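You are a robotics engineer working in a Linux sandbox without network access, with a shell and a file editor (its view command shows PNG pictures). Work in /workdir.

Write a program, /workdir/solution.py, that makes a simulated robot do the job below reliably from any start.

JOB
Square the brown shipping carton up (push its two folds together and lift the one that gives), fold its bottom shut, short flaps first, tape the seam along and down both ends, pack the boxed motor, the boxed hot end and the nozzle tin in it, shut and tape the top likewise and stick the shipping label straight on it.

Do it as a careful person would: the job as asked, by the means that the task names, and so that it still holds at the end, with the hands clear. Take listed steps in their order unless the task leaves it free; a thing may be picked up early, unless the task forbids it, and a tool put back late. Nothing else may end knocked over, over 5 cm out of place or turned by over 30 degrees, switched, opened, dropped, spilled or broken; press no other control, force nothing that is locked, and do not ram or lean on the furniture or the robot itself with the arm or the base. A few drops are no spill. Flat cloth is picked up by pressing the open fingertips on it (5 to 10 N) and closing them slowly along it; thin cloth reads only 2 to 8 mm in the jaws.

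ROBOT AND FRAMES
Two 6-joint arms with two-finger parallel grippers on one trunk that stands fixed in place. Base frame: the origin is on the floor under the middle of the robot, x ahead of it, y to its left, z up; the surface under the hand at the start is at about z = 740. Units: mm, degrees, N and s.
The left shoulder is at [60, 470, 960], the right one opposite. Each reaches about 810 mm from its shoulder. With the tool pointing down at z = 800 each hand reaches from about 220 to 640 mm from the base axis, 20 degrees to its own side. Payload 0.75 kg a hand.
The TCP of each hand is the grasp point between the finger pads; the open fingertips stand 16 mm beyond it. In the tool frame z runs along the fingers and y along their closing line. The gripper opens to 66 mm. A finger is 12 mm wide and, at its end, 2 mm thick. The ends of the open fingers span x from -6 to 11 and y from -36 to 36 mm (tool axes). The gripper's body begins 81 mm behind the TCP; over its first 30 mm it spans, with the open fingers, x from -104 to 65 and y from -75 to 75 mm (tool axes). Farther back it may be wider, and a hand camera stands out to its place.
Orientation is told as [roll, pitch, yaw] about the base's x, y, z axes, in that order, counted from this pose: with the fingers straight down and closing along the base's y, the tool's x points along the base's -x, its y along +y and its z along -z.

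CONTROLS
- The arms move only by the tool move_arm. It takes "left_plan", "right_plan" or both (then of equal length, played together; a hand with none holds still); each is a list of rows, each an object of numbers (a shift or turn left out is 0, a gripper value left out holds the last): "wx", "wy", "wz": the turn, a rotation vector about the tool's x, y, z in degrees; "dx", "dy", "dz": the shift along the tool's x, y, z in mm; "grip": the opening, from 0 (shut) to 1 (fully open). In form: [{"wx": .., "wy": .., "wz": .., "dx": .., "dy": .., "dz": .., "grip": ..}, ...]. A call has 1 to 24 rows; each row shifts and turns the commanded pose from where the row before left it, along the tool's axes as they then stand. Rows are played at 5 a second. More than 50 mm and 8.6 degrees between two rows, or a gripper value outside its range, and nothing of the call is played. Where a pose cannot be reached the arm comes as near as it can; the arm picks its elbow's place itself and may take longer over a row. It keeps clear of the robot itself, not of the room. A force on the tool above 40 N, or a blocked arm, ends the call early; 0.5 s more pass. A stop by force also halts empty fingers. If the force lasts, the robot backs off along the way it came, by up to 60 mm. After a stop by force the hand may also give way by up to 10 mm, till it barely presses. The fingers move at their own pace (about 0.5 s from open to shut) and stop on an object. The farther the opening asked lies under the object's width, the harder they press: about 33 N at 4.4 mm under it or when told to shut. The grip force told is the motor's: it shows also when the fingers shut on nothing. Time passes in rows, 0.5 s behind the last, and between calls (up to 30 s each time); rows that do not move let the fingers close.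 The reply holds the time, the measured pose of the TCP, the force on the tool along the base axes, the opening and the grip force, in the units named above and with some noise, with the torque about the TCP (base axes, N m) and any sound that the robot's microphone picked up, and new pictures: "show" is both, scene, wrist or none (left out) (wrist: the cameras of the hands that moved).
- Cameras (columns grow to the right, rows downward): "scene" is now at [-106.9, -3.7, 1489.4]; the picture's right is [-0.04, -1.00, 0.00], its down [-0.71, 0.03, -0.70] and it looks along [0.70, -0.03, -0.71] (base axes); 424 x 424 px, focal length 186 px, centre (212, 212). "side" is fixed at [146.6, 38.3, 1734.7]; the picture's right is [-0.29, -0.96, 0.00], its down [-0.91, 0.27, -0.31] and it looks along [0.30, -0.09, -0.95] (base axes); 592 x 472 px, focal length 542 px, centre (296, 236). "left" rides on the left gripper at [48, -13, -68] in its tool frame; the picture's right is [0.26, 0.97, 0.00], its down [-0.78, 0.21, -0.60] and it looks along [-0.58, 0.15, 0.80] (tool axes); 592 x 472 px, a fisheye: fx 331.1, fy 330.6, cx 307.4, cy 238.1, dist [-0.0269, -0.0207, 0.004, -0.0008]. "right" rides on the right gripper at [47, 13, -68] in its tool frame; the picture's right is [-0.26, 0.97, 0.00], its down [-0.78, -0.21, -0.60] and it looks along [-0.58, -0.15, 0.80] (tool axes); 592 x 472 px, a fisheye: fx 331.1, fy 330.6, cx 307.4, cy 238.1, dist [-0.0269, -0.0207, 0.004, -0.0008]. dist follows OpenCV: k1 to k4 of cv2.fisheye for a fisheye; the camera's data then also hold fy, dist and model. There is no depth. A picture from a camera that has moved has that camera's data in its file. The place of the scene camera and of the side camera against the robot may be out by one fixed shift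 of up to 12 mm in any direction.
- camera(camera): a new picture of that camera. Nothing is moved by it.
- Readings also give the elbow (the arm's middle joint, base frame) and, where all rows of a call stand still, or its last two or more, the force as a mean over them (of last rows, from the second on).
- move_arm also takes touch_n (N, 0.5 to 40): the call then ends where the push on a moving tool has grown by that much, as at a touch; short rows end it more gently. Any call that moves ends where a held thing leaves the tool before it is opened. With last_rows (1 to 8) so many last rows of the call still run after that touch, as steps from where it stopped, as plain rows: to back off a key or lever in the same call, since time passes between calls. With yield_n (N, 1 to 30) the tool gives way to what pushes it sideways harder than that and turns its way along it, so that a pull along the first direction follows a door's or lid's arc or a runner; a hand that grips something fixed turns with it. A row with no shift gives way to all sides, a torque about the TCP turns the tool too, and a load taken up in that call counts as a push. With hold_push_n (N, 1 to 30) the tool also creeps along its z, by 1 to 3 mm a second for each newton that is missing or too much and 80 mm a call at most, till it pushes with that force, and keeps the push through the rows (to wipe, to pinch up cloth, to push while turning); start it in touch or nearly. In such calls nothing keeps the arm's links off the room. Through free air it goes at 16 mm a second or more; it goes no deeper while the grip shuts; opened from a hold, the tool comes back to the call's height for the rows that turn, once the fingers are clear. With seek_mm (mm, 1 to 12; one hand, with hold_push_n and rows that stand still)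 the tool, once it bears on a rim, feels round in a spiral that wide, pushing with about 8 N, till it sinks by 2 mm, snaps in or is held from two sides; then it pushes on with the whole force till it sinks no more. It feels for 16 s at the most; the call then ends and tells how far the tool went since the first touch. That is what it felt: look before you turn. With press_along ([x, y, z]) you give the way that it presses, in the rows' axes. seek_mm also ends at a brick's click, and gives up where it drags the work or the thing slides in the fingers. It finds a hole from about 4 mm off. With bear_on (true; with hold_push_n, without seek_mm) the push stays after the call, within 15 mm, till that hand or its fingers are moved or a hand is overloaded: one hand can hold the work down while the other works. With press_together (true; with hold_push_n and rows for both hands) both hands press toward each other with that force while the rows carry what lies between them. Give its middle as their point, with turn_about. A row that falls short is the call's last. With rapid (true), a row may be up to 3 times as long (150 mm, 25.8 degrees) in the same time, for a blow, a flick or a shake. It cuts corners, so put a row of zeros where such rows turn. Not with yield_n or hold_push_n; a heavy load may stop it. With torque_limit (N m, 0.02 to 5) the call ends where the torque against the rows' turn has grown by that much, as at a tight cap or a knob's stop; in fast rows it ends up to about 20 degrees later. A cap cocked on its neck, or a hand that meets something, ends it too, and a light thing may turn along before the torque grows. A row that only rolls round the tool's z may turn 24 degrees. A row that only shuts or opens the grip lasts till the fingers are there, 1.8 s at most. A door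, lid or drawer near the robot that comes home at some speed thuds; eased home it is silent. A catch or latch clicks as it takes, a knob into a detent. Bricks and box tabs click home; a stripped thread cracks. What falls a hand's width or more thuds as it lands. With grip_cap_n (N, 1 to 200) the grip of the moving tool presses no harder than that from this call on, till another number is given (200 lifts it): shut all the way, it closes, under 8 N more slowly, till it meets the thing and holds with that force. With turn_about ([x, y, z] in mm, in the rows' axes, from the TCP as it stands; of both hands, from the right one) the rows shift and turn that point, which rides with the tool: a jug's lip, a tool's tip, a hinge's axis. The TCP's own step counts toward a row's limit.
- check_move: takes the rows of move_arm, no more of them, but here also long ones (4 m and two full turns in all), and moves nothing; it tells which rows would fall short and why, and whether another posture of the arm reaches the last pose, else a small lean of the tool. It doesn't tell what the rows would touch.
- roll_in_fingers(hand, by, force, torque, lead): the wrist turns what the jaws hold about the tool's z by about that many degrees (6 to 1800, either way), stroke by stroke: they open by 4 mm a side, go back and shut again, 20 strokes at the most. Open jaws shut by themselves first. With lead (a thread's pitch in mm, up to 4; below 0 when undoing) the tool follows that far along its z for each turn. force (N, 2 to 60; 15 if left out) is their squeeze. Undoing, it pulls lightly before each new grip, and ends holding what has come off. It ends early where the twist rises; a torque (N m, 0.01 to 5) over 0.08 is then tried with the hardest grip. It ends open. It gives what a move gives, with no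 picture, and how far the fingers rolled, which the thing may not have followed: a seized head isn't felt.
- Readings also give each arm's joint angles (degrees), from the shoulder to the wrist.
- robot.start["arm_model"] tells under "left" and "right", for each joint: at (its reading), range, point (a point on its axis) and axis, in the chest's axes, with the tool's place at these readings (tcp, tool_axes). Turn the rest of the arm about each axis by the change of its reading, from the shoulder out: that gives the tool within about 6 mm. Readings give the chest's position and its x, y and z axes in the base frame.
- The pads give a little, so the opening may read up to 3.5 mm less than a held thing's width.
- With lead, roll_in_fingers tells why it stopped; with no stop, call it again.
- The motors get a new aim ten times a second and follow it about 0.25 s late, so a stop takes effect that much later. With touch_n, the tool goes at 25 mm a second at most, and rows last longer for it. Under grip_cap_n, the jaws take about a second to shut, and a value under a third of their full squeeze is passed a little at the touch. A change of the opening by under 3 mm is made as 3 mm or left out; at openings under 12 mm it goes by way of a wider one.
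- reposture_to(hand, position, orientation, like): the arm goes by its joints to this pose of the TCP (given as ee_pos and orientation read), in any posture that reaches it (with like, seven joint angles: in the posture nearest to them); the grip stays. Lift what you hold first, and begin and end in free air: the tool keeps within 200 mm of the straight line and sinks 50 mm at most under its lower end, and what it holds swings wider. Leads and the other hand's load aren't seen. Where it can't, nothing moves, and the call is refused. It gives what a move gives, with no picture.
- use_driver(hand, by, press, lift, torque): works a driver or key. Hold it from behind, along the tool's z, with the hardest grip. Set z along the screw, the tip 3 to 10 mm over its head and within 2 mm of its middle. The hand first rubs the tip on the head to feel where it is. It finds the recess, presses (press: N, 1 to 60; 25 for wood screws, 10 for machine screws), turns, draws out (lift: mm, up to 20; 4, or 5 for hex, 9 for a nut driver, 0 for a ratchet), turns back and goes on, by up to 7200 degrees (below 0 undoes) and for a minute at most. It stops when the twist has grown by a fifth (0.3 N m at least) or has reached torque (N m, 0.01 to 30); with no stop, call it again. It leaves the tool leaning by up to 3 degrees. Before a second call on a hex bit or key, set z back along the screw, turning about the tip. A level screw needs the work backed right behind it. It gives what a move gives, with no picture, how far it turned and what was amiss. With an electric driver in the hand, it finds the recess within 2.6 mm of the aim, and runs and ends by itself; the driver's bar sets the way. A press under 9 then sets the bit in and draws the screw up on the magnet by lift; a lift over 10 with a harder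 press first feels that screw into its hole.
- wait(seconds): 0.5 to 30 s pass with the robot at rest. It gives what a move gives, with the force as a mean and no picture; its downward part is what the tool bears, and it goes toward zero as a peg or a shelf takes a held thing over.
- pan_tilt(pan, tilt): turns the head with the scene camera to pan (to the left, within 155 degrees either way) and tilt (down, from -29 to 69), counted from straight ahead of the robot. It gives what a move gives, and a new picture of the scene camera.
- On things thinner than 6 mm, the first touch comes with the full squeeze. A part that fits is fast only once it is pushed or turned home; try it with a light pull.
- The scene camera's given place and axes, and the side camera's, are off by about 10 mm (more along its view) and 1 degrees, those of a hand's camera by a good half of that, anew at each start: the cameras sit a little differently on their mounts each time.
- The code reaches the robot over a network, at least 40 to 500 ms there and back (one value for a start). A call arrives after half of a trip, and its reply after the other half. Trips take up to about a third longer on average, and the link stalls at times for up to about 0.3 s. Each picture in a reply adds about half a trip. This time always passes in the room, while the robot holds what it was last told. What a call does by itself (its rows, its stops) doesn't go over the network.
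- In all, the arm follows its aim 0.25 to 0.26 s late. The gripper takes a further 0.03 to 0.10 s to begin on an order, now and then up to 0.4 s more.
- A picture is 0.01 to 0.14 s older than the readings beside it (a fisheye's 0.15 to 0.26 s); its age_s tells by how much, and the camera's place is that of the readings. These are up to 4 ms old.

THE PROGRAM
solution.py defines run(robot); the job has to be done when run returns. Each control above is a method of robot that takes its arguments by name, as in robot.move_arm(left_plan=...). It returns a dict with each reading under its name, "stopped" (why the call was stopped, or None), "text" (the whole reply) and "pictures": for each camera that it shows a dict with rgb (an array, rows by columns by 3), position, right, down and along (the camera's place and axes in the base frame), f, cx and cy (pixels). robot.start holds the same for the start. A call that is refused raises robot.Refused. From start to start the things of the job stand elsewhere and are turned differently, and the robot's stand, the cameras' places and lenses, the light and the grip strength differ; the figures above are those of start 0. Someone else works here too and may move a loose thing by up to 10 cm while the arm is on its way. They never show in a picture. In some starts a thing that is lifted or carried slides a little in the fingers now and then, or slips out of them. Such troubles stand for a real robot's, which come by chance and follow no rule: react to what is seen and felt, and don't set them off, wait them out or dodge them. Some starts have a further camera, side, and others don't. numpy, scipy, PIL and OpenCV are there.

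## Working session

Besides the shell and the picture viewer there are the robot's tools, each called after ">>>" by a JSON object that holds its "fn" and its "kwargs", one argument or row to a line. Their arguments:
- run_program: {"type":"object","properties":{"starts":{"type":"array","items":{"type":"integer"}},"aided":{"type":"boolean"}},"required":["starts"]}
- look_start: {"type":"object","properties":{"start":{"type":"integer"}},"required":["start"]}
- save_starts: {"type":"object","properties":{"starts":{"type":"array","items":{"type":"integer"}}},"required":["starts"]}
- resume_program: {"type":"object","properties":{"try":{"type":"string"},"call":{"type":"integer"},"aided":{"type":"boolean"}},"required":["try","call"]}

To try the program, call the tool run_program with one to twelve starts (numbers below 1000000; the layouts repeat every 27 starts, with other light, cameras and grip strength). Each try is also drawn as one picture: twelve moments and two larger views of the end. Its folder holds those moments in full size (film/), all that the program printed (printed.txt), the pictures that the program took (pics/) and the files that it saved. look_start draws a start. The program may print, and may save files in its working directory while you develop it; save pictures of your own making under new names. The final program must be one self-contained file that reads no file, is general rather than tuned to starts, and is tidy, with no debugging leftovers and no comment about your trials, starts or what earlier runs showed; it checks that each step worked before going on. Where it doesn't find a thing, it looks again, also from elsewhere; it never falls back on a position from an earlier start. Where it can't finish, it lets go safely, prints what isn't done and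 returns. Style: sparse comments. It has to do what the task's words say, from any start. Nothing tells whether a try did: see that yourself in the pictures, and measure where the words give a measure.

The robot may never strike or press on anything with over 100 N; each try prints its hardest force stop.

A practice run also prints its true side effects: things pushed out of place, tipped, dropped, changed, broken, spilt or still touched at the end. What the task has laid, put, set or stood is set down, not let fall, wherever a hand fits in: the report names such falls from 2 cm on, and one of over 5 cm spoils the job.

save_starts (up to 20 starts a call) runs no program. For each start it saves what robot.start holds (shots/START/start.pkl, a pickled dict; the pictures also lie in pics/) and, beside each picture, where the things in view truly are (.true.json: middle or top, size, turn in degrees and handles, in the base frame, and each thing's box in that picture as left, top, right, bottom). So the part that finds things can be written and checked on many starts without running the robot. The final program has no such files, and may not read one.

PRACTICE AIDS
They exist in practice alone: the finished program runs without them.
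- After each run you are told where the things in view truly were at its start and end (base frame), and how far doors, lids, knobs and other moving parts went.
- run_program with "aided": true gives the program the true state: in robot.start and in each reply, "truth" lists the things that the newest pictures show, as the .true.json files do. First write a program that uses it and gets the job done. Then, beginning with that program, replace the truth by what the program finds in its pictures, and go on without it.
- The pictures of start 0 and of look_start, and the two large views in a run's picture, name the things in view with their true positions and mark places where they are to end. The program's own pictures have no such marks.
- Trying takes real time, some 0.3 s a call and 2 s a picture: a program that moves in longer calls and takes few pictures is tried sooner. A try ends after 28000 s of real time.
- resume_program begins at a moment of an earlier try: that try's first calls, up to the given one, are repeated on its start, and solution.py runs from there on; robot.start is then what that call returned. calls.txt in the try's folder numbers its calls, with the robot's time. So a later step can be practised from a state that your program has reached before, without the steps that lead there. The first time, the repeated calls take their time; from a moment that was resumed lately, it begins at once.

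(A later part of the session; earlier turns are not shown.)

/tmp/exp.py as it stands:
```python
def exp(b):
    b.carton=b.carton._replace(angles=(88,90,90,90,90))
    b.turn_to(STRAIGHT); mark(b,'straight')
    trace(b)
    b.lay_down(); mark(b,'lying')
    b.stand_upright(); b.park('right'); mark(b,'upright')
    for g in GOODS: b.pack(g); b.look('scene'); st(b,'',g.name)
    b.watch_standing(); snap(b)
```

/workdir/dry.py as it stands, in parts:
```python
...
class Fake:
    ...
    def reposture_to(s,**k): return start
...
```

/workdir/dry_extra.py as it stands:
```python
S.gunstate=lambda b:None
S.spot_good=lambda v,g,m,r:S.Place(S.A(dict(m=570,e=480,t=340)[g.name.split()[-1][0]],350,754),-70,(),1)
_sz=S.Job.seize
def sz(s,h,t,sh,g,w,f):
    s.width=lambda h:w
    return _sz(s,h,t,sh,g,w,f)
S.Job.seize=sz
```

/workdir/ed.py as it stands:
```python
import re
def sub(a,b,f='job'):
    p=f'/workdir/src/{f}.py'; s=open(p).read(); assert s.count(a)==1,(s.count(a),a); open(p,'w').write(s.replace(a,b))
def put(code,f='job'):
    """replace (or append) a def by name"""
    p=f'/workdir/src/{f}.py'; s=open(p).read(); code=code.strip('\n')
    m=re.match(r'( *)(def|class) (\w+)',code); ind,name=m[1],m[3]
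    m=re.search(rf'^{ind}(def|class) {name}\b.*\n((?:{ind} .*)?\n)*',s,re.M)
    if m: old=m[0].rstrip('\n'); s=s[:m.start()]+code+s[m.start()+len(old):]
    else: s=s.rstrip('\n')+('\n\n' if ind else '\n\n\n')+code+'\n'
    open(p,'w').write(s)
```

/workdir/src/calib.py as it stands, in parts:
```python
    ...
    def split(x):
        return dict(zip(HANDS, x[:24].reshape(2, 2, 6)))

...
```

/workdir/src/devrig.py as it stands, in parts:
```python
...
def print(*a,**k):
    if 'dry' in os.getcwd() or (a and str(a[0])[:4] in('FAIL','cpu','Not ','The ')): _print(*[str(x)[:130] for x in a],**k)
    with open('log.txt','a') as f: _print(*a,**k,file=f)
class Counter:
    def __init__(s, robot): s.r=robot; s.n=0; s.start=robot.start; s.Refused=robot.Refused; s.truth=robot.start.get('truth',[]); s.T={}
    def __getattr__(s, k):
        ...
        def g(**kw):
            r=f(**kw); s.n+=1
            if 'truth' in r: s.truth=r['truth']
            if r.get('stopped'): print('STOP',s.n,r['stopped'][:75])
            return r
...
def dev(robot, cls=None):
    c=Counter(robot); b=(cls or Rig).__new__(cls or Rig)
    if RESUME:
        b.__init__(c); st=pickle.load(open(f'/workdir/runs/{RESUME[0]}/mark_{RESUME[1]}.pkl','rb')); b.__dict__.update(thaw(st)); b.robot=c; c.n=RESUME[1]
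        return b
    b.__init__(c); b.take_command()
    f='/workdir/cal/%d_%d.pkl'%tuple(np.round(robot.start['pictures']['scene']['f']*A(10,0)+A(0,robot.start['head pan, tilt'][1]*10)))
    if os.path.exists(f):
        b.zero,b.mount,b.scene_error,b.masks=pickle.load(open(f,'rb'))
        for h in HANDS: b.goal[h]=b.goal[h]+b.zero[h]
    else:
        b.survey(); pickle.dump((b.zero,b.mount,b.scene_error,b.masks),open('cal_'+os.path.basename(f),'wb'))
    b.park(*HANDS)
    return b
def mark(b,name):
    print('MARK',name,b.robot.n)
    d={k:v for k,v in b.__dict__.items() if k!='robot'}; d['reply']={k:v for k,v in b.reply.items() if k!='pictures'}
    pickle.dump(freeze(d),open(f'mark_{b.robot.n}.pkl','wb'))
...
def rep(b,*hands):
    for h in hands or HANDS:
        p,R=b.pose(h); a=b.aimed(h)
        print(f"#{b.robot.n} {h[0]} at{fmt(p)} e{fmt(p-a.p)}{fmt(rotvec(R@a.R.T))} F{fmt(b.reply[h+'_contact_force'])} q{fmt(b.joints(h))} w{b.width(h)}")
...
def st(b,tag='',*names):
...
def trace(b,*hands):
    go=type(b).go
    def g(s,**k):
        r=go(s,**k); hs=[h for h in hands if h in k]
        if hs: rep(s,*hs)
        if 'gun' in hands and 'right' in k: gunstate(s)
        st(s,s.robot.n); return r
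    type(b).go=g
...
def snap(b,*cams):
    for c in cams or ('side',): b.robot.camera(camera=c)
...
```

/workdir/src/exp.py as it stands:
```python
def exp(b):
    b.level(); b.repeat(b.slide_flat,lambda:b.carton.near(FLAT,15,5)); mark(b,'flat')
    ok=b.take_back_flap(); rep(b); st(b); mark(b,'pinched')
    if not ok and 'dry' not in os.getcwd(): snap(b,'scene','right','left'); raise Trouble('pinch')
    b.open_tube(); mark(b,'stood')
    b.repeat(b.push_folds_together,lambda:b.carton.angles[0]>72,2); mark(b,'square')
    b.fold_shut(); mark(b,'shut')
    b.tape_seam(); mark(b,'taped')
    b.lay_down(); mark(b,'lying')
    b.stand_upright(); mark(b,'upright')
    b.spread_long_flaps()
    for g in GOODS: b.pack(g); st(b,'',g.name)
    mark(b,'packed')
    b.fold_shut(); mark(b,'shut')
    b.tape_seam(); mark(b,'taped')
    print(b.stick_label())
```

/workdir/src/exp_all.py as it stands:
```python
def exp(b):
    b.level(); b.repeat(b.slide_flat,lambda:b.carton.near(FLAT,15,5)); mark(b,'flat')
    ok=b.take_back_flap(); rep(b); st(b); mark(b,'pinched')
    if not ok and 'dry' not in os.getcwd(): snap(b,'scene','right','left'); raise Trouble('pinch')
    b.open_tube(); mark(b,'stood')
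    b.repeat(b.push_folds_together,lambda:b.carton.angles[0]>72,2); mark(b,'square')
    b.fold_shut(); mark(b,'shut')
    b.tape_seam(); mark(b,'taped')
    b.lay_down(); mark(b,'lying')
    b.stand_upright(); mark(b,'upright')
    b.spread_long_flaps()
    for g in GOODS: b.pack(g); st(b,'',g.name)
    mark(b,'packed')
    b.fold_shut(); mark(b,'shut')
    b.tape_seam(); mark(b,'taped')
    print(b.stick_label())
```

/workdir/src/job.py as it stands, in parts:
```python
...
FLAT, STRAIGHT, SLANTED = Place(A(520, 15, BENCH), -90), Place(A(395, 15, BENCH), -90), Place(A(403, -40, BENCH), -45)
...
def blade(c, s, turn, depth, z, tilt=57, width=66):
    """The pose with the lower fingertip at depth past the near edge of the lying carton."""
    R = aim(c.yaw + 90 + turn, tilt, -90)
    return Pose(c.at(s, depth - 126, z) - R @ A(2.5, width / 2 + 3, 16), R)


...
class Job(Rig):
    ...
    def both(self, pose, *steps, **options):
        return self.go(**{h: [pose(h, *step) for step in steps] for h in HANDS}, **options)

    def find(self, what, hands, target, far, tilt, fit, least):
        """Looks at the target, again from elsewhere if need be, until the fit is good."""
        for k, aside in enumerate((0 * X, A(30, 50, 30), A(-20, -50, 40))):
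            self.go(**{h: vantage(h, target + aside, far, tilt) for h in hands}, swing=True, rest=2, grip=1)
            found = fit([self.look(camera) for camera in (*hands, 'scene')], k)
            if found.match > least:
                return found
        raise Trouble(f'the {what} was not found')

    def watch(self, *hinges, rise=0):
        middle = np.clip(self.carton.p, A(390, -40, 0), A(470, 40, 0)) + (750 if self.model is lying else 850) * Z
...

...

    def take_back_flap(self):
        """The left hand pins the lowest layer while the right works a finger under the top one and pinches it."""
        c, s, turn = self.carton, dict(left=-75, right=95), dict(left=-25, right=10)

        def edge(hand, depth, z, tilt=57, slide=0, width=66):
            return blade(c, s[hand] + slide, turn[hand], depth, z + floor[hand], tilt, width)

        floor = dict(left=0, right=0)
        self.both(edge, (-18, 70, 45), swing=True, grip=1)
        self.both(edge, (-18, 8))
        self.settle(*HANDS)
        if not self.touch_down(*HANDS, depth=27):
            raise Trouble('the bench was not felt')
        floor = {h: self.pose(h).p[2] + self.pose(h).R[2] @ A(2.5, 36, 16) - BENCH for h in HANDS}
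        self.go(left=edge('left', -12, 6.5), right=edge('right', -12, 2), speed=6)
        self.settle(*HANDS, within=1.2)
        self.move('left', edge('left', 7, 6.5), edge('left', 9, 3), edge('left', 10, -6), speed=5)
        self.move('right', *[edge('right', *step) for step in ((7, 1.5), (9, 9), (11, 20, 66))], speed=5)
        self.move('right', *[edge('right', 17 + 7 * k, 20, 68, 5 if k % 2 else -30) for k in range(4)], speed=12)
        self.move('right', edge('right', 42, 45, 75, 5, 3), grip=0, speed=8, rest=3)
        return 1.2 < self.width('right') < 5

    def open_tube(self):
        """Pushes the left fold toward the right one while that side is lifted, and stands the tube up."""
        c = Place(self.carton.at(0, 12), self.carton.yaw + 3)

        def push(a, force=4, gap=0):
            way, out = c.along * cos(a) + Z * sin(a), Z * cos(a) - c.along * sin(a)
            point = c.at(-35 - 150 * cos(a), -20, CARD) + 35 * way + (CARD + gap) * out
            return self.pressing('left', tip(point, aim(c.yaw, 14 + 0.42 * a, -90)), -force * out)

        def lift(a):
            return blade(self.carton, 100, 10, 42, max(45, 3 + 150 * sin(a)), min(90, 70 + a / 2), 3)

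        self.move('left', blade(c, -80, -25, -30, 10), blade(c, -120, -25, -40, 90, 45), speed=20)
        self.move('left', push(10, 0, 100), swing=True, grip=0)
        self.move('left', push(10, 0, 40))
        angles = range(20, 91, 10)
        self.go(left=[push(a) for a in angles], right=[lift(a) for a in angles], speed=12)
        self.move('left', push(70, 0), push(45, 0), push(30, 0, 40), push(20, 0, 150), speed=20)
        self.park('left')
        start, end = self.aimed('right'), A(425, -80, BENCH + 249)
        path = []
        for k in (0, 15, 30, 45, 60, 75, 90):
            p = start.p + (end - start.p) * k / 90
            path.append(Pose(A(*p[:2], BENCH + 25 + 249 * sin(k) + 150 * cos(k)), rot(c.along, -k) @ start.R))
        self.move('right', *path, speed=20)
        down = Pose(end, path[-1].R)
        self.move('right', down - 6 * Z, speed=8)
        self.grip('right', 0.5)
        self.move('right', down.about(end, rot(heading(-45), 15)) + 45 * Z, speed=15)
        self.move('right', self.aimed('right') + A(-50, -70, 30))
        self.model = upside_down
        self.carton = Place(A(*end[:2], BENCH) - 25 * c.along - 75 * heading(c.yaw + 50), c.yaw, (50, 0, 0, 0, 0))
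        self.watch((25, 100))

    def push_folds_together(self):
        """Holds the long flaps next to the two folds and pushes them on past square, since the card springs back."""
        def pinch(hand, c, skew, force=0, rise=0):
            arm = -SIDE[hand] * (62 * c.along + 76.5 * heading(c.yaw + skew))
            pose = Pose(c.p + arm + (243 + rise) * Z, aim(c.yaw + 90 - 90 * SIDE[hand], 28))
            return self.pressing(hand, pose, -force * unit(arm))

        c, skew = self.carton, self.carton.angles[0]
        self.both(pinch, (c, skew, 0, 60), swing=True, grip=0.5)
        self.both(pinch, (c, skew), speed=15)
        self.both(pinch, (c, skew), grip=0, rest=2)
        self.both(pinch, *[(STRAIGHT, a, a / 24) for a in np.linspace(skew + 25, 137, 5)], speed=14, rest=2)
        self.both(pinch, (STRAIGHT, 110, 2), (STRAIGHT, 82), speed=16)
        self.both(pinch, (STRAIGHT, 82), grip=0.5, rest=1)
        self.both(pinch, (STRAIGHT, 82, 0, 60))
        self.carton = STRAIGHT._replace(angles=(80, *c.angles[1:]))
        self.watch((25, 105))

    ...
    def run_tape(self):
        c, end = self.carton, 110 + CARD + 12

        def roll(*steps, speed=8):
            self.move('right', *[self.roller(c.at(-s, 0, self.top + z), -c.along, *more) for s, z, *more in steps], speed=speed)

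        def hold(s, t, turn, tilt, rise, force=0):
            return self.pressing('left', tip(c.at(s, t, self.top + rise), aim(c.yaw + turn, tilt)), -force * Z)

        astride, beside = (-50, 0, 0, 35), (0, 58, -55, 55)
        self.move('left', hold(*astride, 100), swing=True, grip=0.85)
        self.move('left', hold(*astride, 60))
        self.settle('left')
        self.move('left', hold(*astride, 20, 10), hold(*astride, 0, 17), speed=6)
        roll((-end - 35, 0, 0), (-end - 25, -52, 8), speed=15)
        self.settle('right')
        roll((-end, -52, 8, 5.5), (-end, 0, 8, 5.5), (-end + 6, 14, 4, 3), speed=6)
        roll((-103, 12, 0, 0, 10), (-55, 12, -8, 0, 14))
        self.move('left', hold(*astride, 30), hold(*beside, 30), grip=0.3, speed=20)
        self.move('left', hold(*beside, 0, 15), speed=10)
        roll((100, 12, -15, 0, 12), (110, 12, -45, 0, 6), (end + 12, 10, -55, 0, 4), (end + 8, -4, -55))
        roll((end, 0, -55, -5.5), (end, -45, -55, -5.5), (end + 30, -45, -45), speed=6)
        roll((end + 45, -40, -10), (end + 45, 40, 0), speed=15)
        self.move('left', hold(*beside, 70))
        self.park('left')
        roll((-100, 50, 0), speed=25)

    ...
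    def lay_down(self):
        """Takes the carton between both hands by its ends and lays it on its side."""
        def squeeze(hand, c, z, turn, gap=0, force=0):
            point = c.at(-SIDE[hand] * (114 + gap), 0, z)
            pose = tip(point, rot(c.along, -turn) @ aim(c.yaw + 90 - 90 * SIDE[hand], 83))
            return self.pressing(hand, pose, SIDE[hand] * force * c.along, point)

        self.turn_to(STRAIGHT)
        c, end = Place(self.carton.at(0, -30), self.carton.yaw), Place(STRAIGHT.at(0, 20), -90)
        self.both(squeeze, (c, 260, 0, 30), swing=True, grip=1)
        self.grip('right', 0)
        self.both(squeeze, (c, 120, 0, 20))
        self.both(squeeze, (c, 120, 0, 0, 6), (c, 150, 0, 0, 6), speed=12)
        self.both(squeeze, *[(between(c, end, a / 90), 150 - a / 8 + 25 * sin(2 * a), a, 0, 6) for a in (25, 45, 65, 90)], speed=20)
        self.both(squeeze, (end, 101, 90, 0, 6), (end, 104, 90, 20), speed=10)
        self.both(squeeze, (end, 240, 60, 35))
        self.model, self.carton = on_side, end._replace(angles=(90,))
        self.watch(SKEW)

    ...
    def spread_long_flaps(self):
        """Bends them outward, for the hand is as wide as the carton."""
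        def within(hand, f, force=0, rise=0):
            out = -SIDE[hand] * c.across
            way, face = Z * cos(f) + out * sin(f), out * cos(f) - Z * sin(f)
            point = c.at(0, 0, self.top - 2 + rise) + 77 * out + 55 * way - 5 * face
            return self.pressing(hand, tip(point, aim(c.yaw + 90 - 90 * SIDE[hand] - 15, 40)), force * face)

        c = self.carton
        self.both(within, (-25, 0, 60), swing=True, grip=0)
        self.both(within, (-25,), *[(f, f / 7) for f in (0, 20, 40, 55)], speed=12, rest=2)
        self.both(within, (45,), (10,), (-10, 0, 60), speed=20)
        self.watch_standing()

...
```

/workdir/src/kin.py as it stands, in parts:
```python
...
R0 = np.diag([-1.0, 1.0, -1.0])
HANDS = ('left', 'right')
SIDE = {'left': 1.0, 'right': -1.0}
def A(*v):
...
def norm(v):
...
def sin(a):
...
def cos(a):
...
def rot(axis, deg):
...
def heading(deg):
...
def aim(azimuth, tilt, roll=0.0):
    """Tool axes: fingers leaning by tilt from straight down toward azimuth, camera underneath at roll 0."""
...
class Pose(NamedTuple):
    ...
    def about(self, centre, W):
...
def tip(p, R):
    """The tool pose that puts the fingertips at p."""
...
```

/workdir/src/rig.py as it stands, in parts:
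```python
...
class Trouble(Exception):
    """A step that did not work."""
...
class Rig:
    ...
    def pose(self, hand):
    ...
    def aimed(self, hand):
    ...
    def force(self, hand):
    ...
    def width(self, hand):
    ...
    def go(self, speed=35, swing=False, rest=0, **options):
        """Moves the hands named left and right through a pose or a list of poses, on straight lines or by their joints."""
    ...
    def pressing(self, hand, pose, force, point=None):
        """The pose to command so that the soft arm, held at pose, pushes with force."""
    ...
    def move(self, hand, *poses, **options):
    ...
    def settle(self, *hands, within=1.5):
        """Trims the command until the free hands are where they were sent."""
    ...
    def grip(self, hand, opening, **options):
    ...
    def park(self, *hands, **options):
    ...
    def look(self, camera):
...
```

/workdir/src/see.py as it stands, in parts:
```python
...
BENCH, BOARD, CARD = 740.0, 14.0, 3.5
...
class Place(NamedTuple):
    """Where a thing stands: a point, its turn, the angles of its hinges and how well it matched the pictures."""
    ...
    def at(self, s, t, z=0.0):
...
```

View /workdir/v/a.jpg

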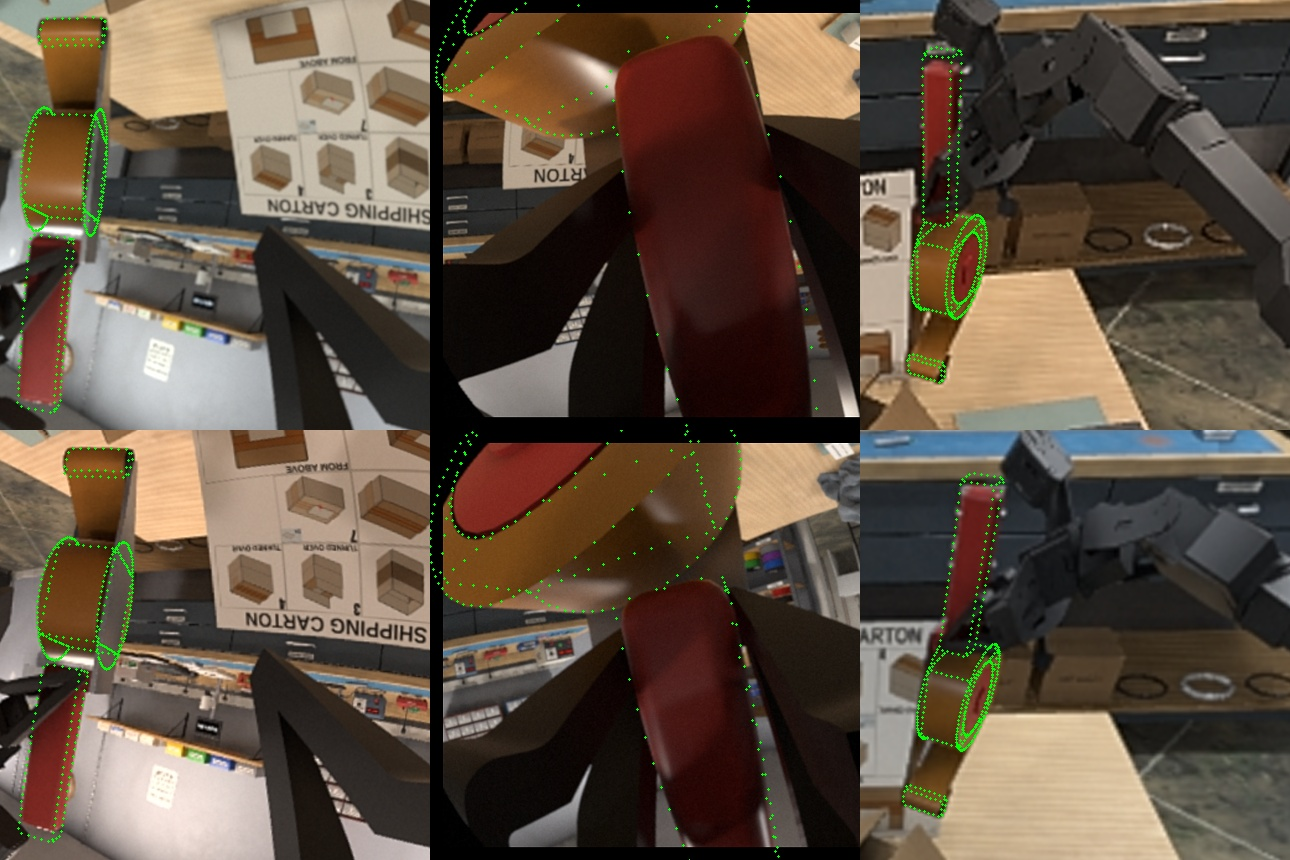

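```bash
cd /workdir && cat > /tmp/e.py <<'E'
from ed import *
put('''
    def take_back_flap(self):
        """The left hand holds the carton down while the right works a finger under the top flap and pinches it."""
        def edge(s, depth, z, *more):
            return blade(c, s, 15, depth, z + floor, *more)

        c, floor = self.carton, 0
        hold = tip(c.at(-55, -20, 12), aim(-45, 10))
        self.go(left=hold + 80 * Z, right=edge(90, -18, 70, 45), swing=True, grip=1)
        self.go(left=hold + 12 * Z, right=edge(90, -18, 8))
        self.settle(*HANDS)
        self.touch_down('right')
        floor = self.pose('right').p[2] + self.pose('right').R[2] @ A(2.5, 36, 16) - BENCH
        self.go(left=self.pressing('left', hold, -12 * Z), right=edge(90, -12, 2), speed=6)
        self.settle('right', within=1.2)
        self.move('right', edge(90, 8, 1.5), edge(90, 11, 9), edge(90, 13, 18, 66), speed=5)
        self.move('right', *[edge(125 if k % 2 else 80, 19 + 7 * k, 19, 68) for k in range(4)], speed=12)
        self.move('right', edge(120, 44, 28, 61, 3), grip=0, speed=8, rest=3)
        self.move('left', hold + 90 * Z)
        if not 1.2 < self.width('right') < 5:
            raise Trouble('the flap was not caught')
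''')
put('''
    def open_tube(self):
        """Pushes the left fold toward the right one while that side is lifted, and stands the tube up."""
        def pin(a, depth, z, *more):
            return blade(c, 138 - 150 * cos(a), -25, depth, z, *more)

        def push(a, force=4, gap=0):
            way, out = c.along * cos(a) + Z * sin(a), Z * cos(a) - c.along * sin(a)
            point = c.at(-35 - 150 * cos(a), -12, CARD) + 35 * way + (CARD + gap) * out
            return self.pressing('left', tip(point, aim(c.yaw, 14 + 0.42 * a, -90)), -force * out)

        def lift(a):
            return blade(c, 120, 15, 44, 3 + 150 * sin(a), min(90, 60 + 0.8 * a), 3)

        c = self.carton
        self.take_back_flap()
        self.move('left', pin(0, -30, 110, 45), swing=True)
        self.move('left', pin(0, -20, 22), speed=20)
        self.move('left', pin(0, 20, 20), pin(0, 22, -5), speed=8)
        self.go(left=[pin(a, 22, -5) for a in (20, 35)], right=[lift(a) for a in (20, 35)], speed=12)
        self.move('left', pin(30, 15, 18), pin(10, -30, 25), pin(0, -40, 110, 45) - 80 * c.along, speed=20)
        self.move('left', push(30, 0, 110), swing=True, grip=0)
        self.move('left', push(30, 0, 40))
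        angles = range(40, 91, 10)
        self.go(left=[push(a) for a in angles], right=[lift(a) for a in angles], speed=12)
        if norm(self.pose('left').p - push(90, 0).p) > 25:
            raise Trouble('the carton did not open')
        self.move('left', push(70, 0), push(45, 0), push(30, 0, 40), push(20, 0, 150), speed=20)
        self.park('left')
        start, end = self.aimed('right'), A(425, -100, BENCH + 249)
        path = []
        for k in (0, 15, 30, 45, 60, 75, 90):
            p = start.p + (end - start.p) * k / 90
            path.append(Pose(A(*p[:2], BENCH + 25 + 249 * sin(k) + 150 * cos(k)), rot(c.along, -k) @ start.R))
        self.move('right', *path, speed=20)
        down = Pose(end, path[-1].R)
        self.move('right', down - 6 * Z, speed=8)
        self.grip('right', 0.5)
        self.move('right', down.about(end, rot(heading(-45), 15)) + 45 * Z, speed=15)
        self.move('right', self.aimed('right') + A(-50, -70, 30))
        self.model = upside_down
        self.carton = Place(A(*end[:2], BENCH) - 45 * c.along - 75 * heading(c.yaw + 50), c.yaw, (50, 0, 0, 0, 0))
        self.watch((25, 100))
''')
sub("(62 * c.along + 76.5","(72 * c.along + 76.5")
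sub("(243 + rise) * Z, aim(c.yaw + 90 - 90 * SIDE[hand], 28))","(241 + rise) * Z, aim(c.yaw + 90 - 90 * SIDE[hand], 43))")
sub("self.both(pinch, (c, skew, 0, 60), swing=True, grip=0.5)","self.both(pinch, (c, skew, 0, 60), swing=True, grip=0.42)\n        self.settle(*HANDS, within=3)")
sub("Place(STRAIGHT.at(0, 20), -90)","Place(STRAIGHT.at(0, 85), -90)")
sub("(-end + 6, 14, 4, 3), speed=6)","(-end + 4, 24, 4, 3), speed=6)")
sub("        self.both(within, (-25, 0, 60), swing=True, grip=0)\n","        self.both(within, (-25, 0, 60), swing=True, grip=0)\n        self.settle(*HANDS, within=4)\n")
sub("            found = fit([self.look(camera)","            self.take_command(*hands)\n            found = fit([self.look(camera)")
put('''
    def touch_down(self, hand):
        """Lowers the hand in small steps until it bears on the bench."""
        free = np.inf
        for _ in range(9):
            self.move(hand, self.aimed(hand) - 3 * Z)
            free = min(self.force(hand)[2], free + 1)
            if self.force(hand)[2] > free + 6:
                return
        raise Trouble('the bench was not felt')
''','rig')
put('''
    def take_command(self, *hands, within=4.0):
        """Restates a free hand's commanded pose, which the robot alters wherever it keeps an arm clear of itself."""
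        for h in hands:
            if norm(self.pose(h).p - self.aimed(h).p) >= within:
                angles = Rot.from_matrix(self.sent[h].R @ R0).as_euler('xyz', degrees=True)
                self.reply = self.robot.reposture_to(hand=h, position=self.sent[h].p.tolist(), orientation=angles.tolist(),
                                                     like=self.reply[h + '_joint angles'])
''','rig')
sub("b.__init__(c); b.take_command()","b.__init__(c); b.take_command(*HANDS,within=0)",'devrig')
sub("            if r.get('stopped'): print('STOP',s.n,r['stopped'][:75])","""            if r.get('stopped'): print('STOP',s.n,r['stopped'][:95])
            if k=='reposture_to' and s.n>2: print('  resync',s.n,kw['hand'])
            for l in r.get('text','').split('\\n'):
                if k!='camera' and l.strip() and not l.startswith(('clock','left_','right_','left joints','right joints','chest','head','stopped')) and 'png' not in l: print('  TEXT',s.n,l[:170])""",'devrig')
E
./py /tmp/e.py; cat > /tmp/e.py <<'E'
from ed import *
sub("""    ok=b.take_back_flap(); rep(b); st(b); mark(b,'pinched')
    if not ok and 'dry' not in os.getcwd(): snap(b,'scene','right','left'); raise Trouble('pinch')
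    b.open_tube(); mark(b,'stood')""","""    go=Job.go; trace(b,*HANDS); b.open_tube(); Job.go=go; mark(b,'stood')""",'exp_all')
E
./py /tmp/e.py; cat >> dry_extra.py <<'E'
_tb=S.Job.take_back_flap
def tb(s):
    s.width=lambda h:2.5
    return _tb(s)
S.Job.take_back_flap=tb
S.Rig.take_command=lambda *a,**k:None
E
cp src/exp_all.py src/exp.py; sh build.sh; ./py dry.py push_folds
```

```text
FAIL Trouble('the left hand cannot reach [378.  23. 887.]') ['exp:1285', 'open_tube:836', 'move:405', 'go:371', 'leg:391', 'reach:387']
cpu 1
dry ok
```

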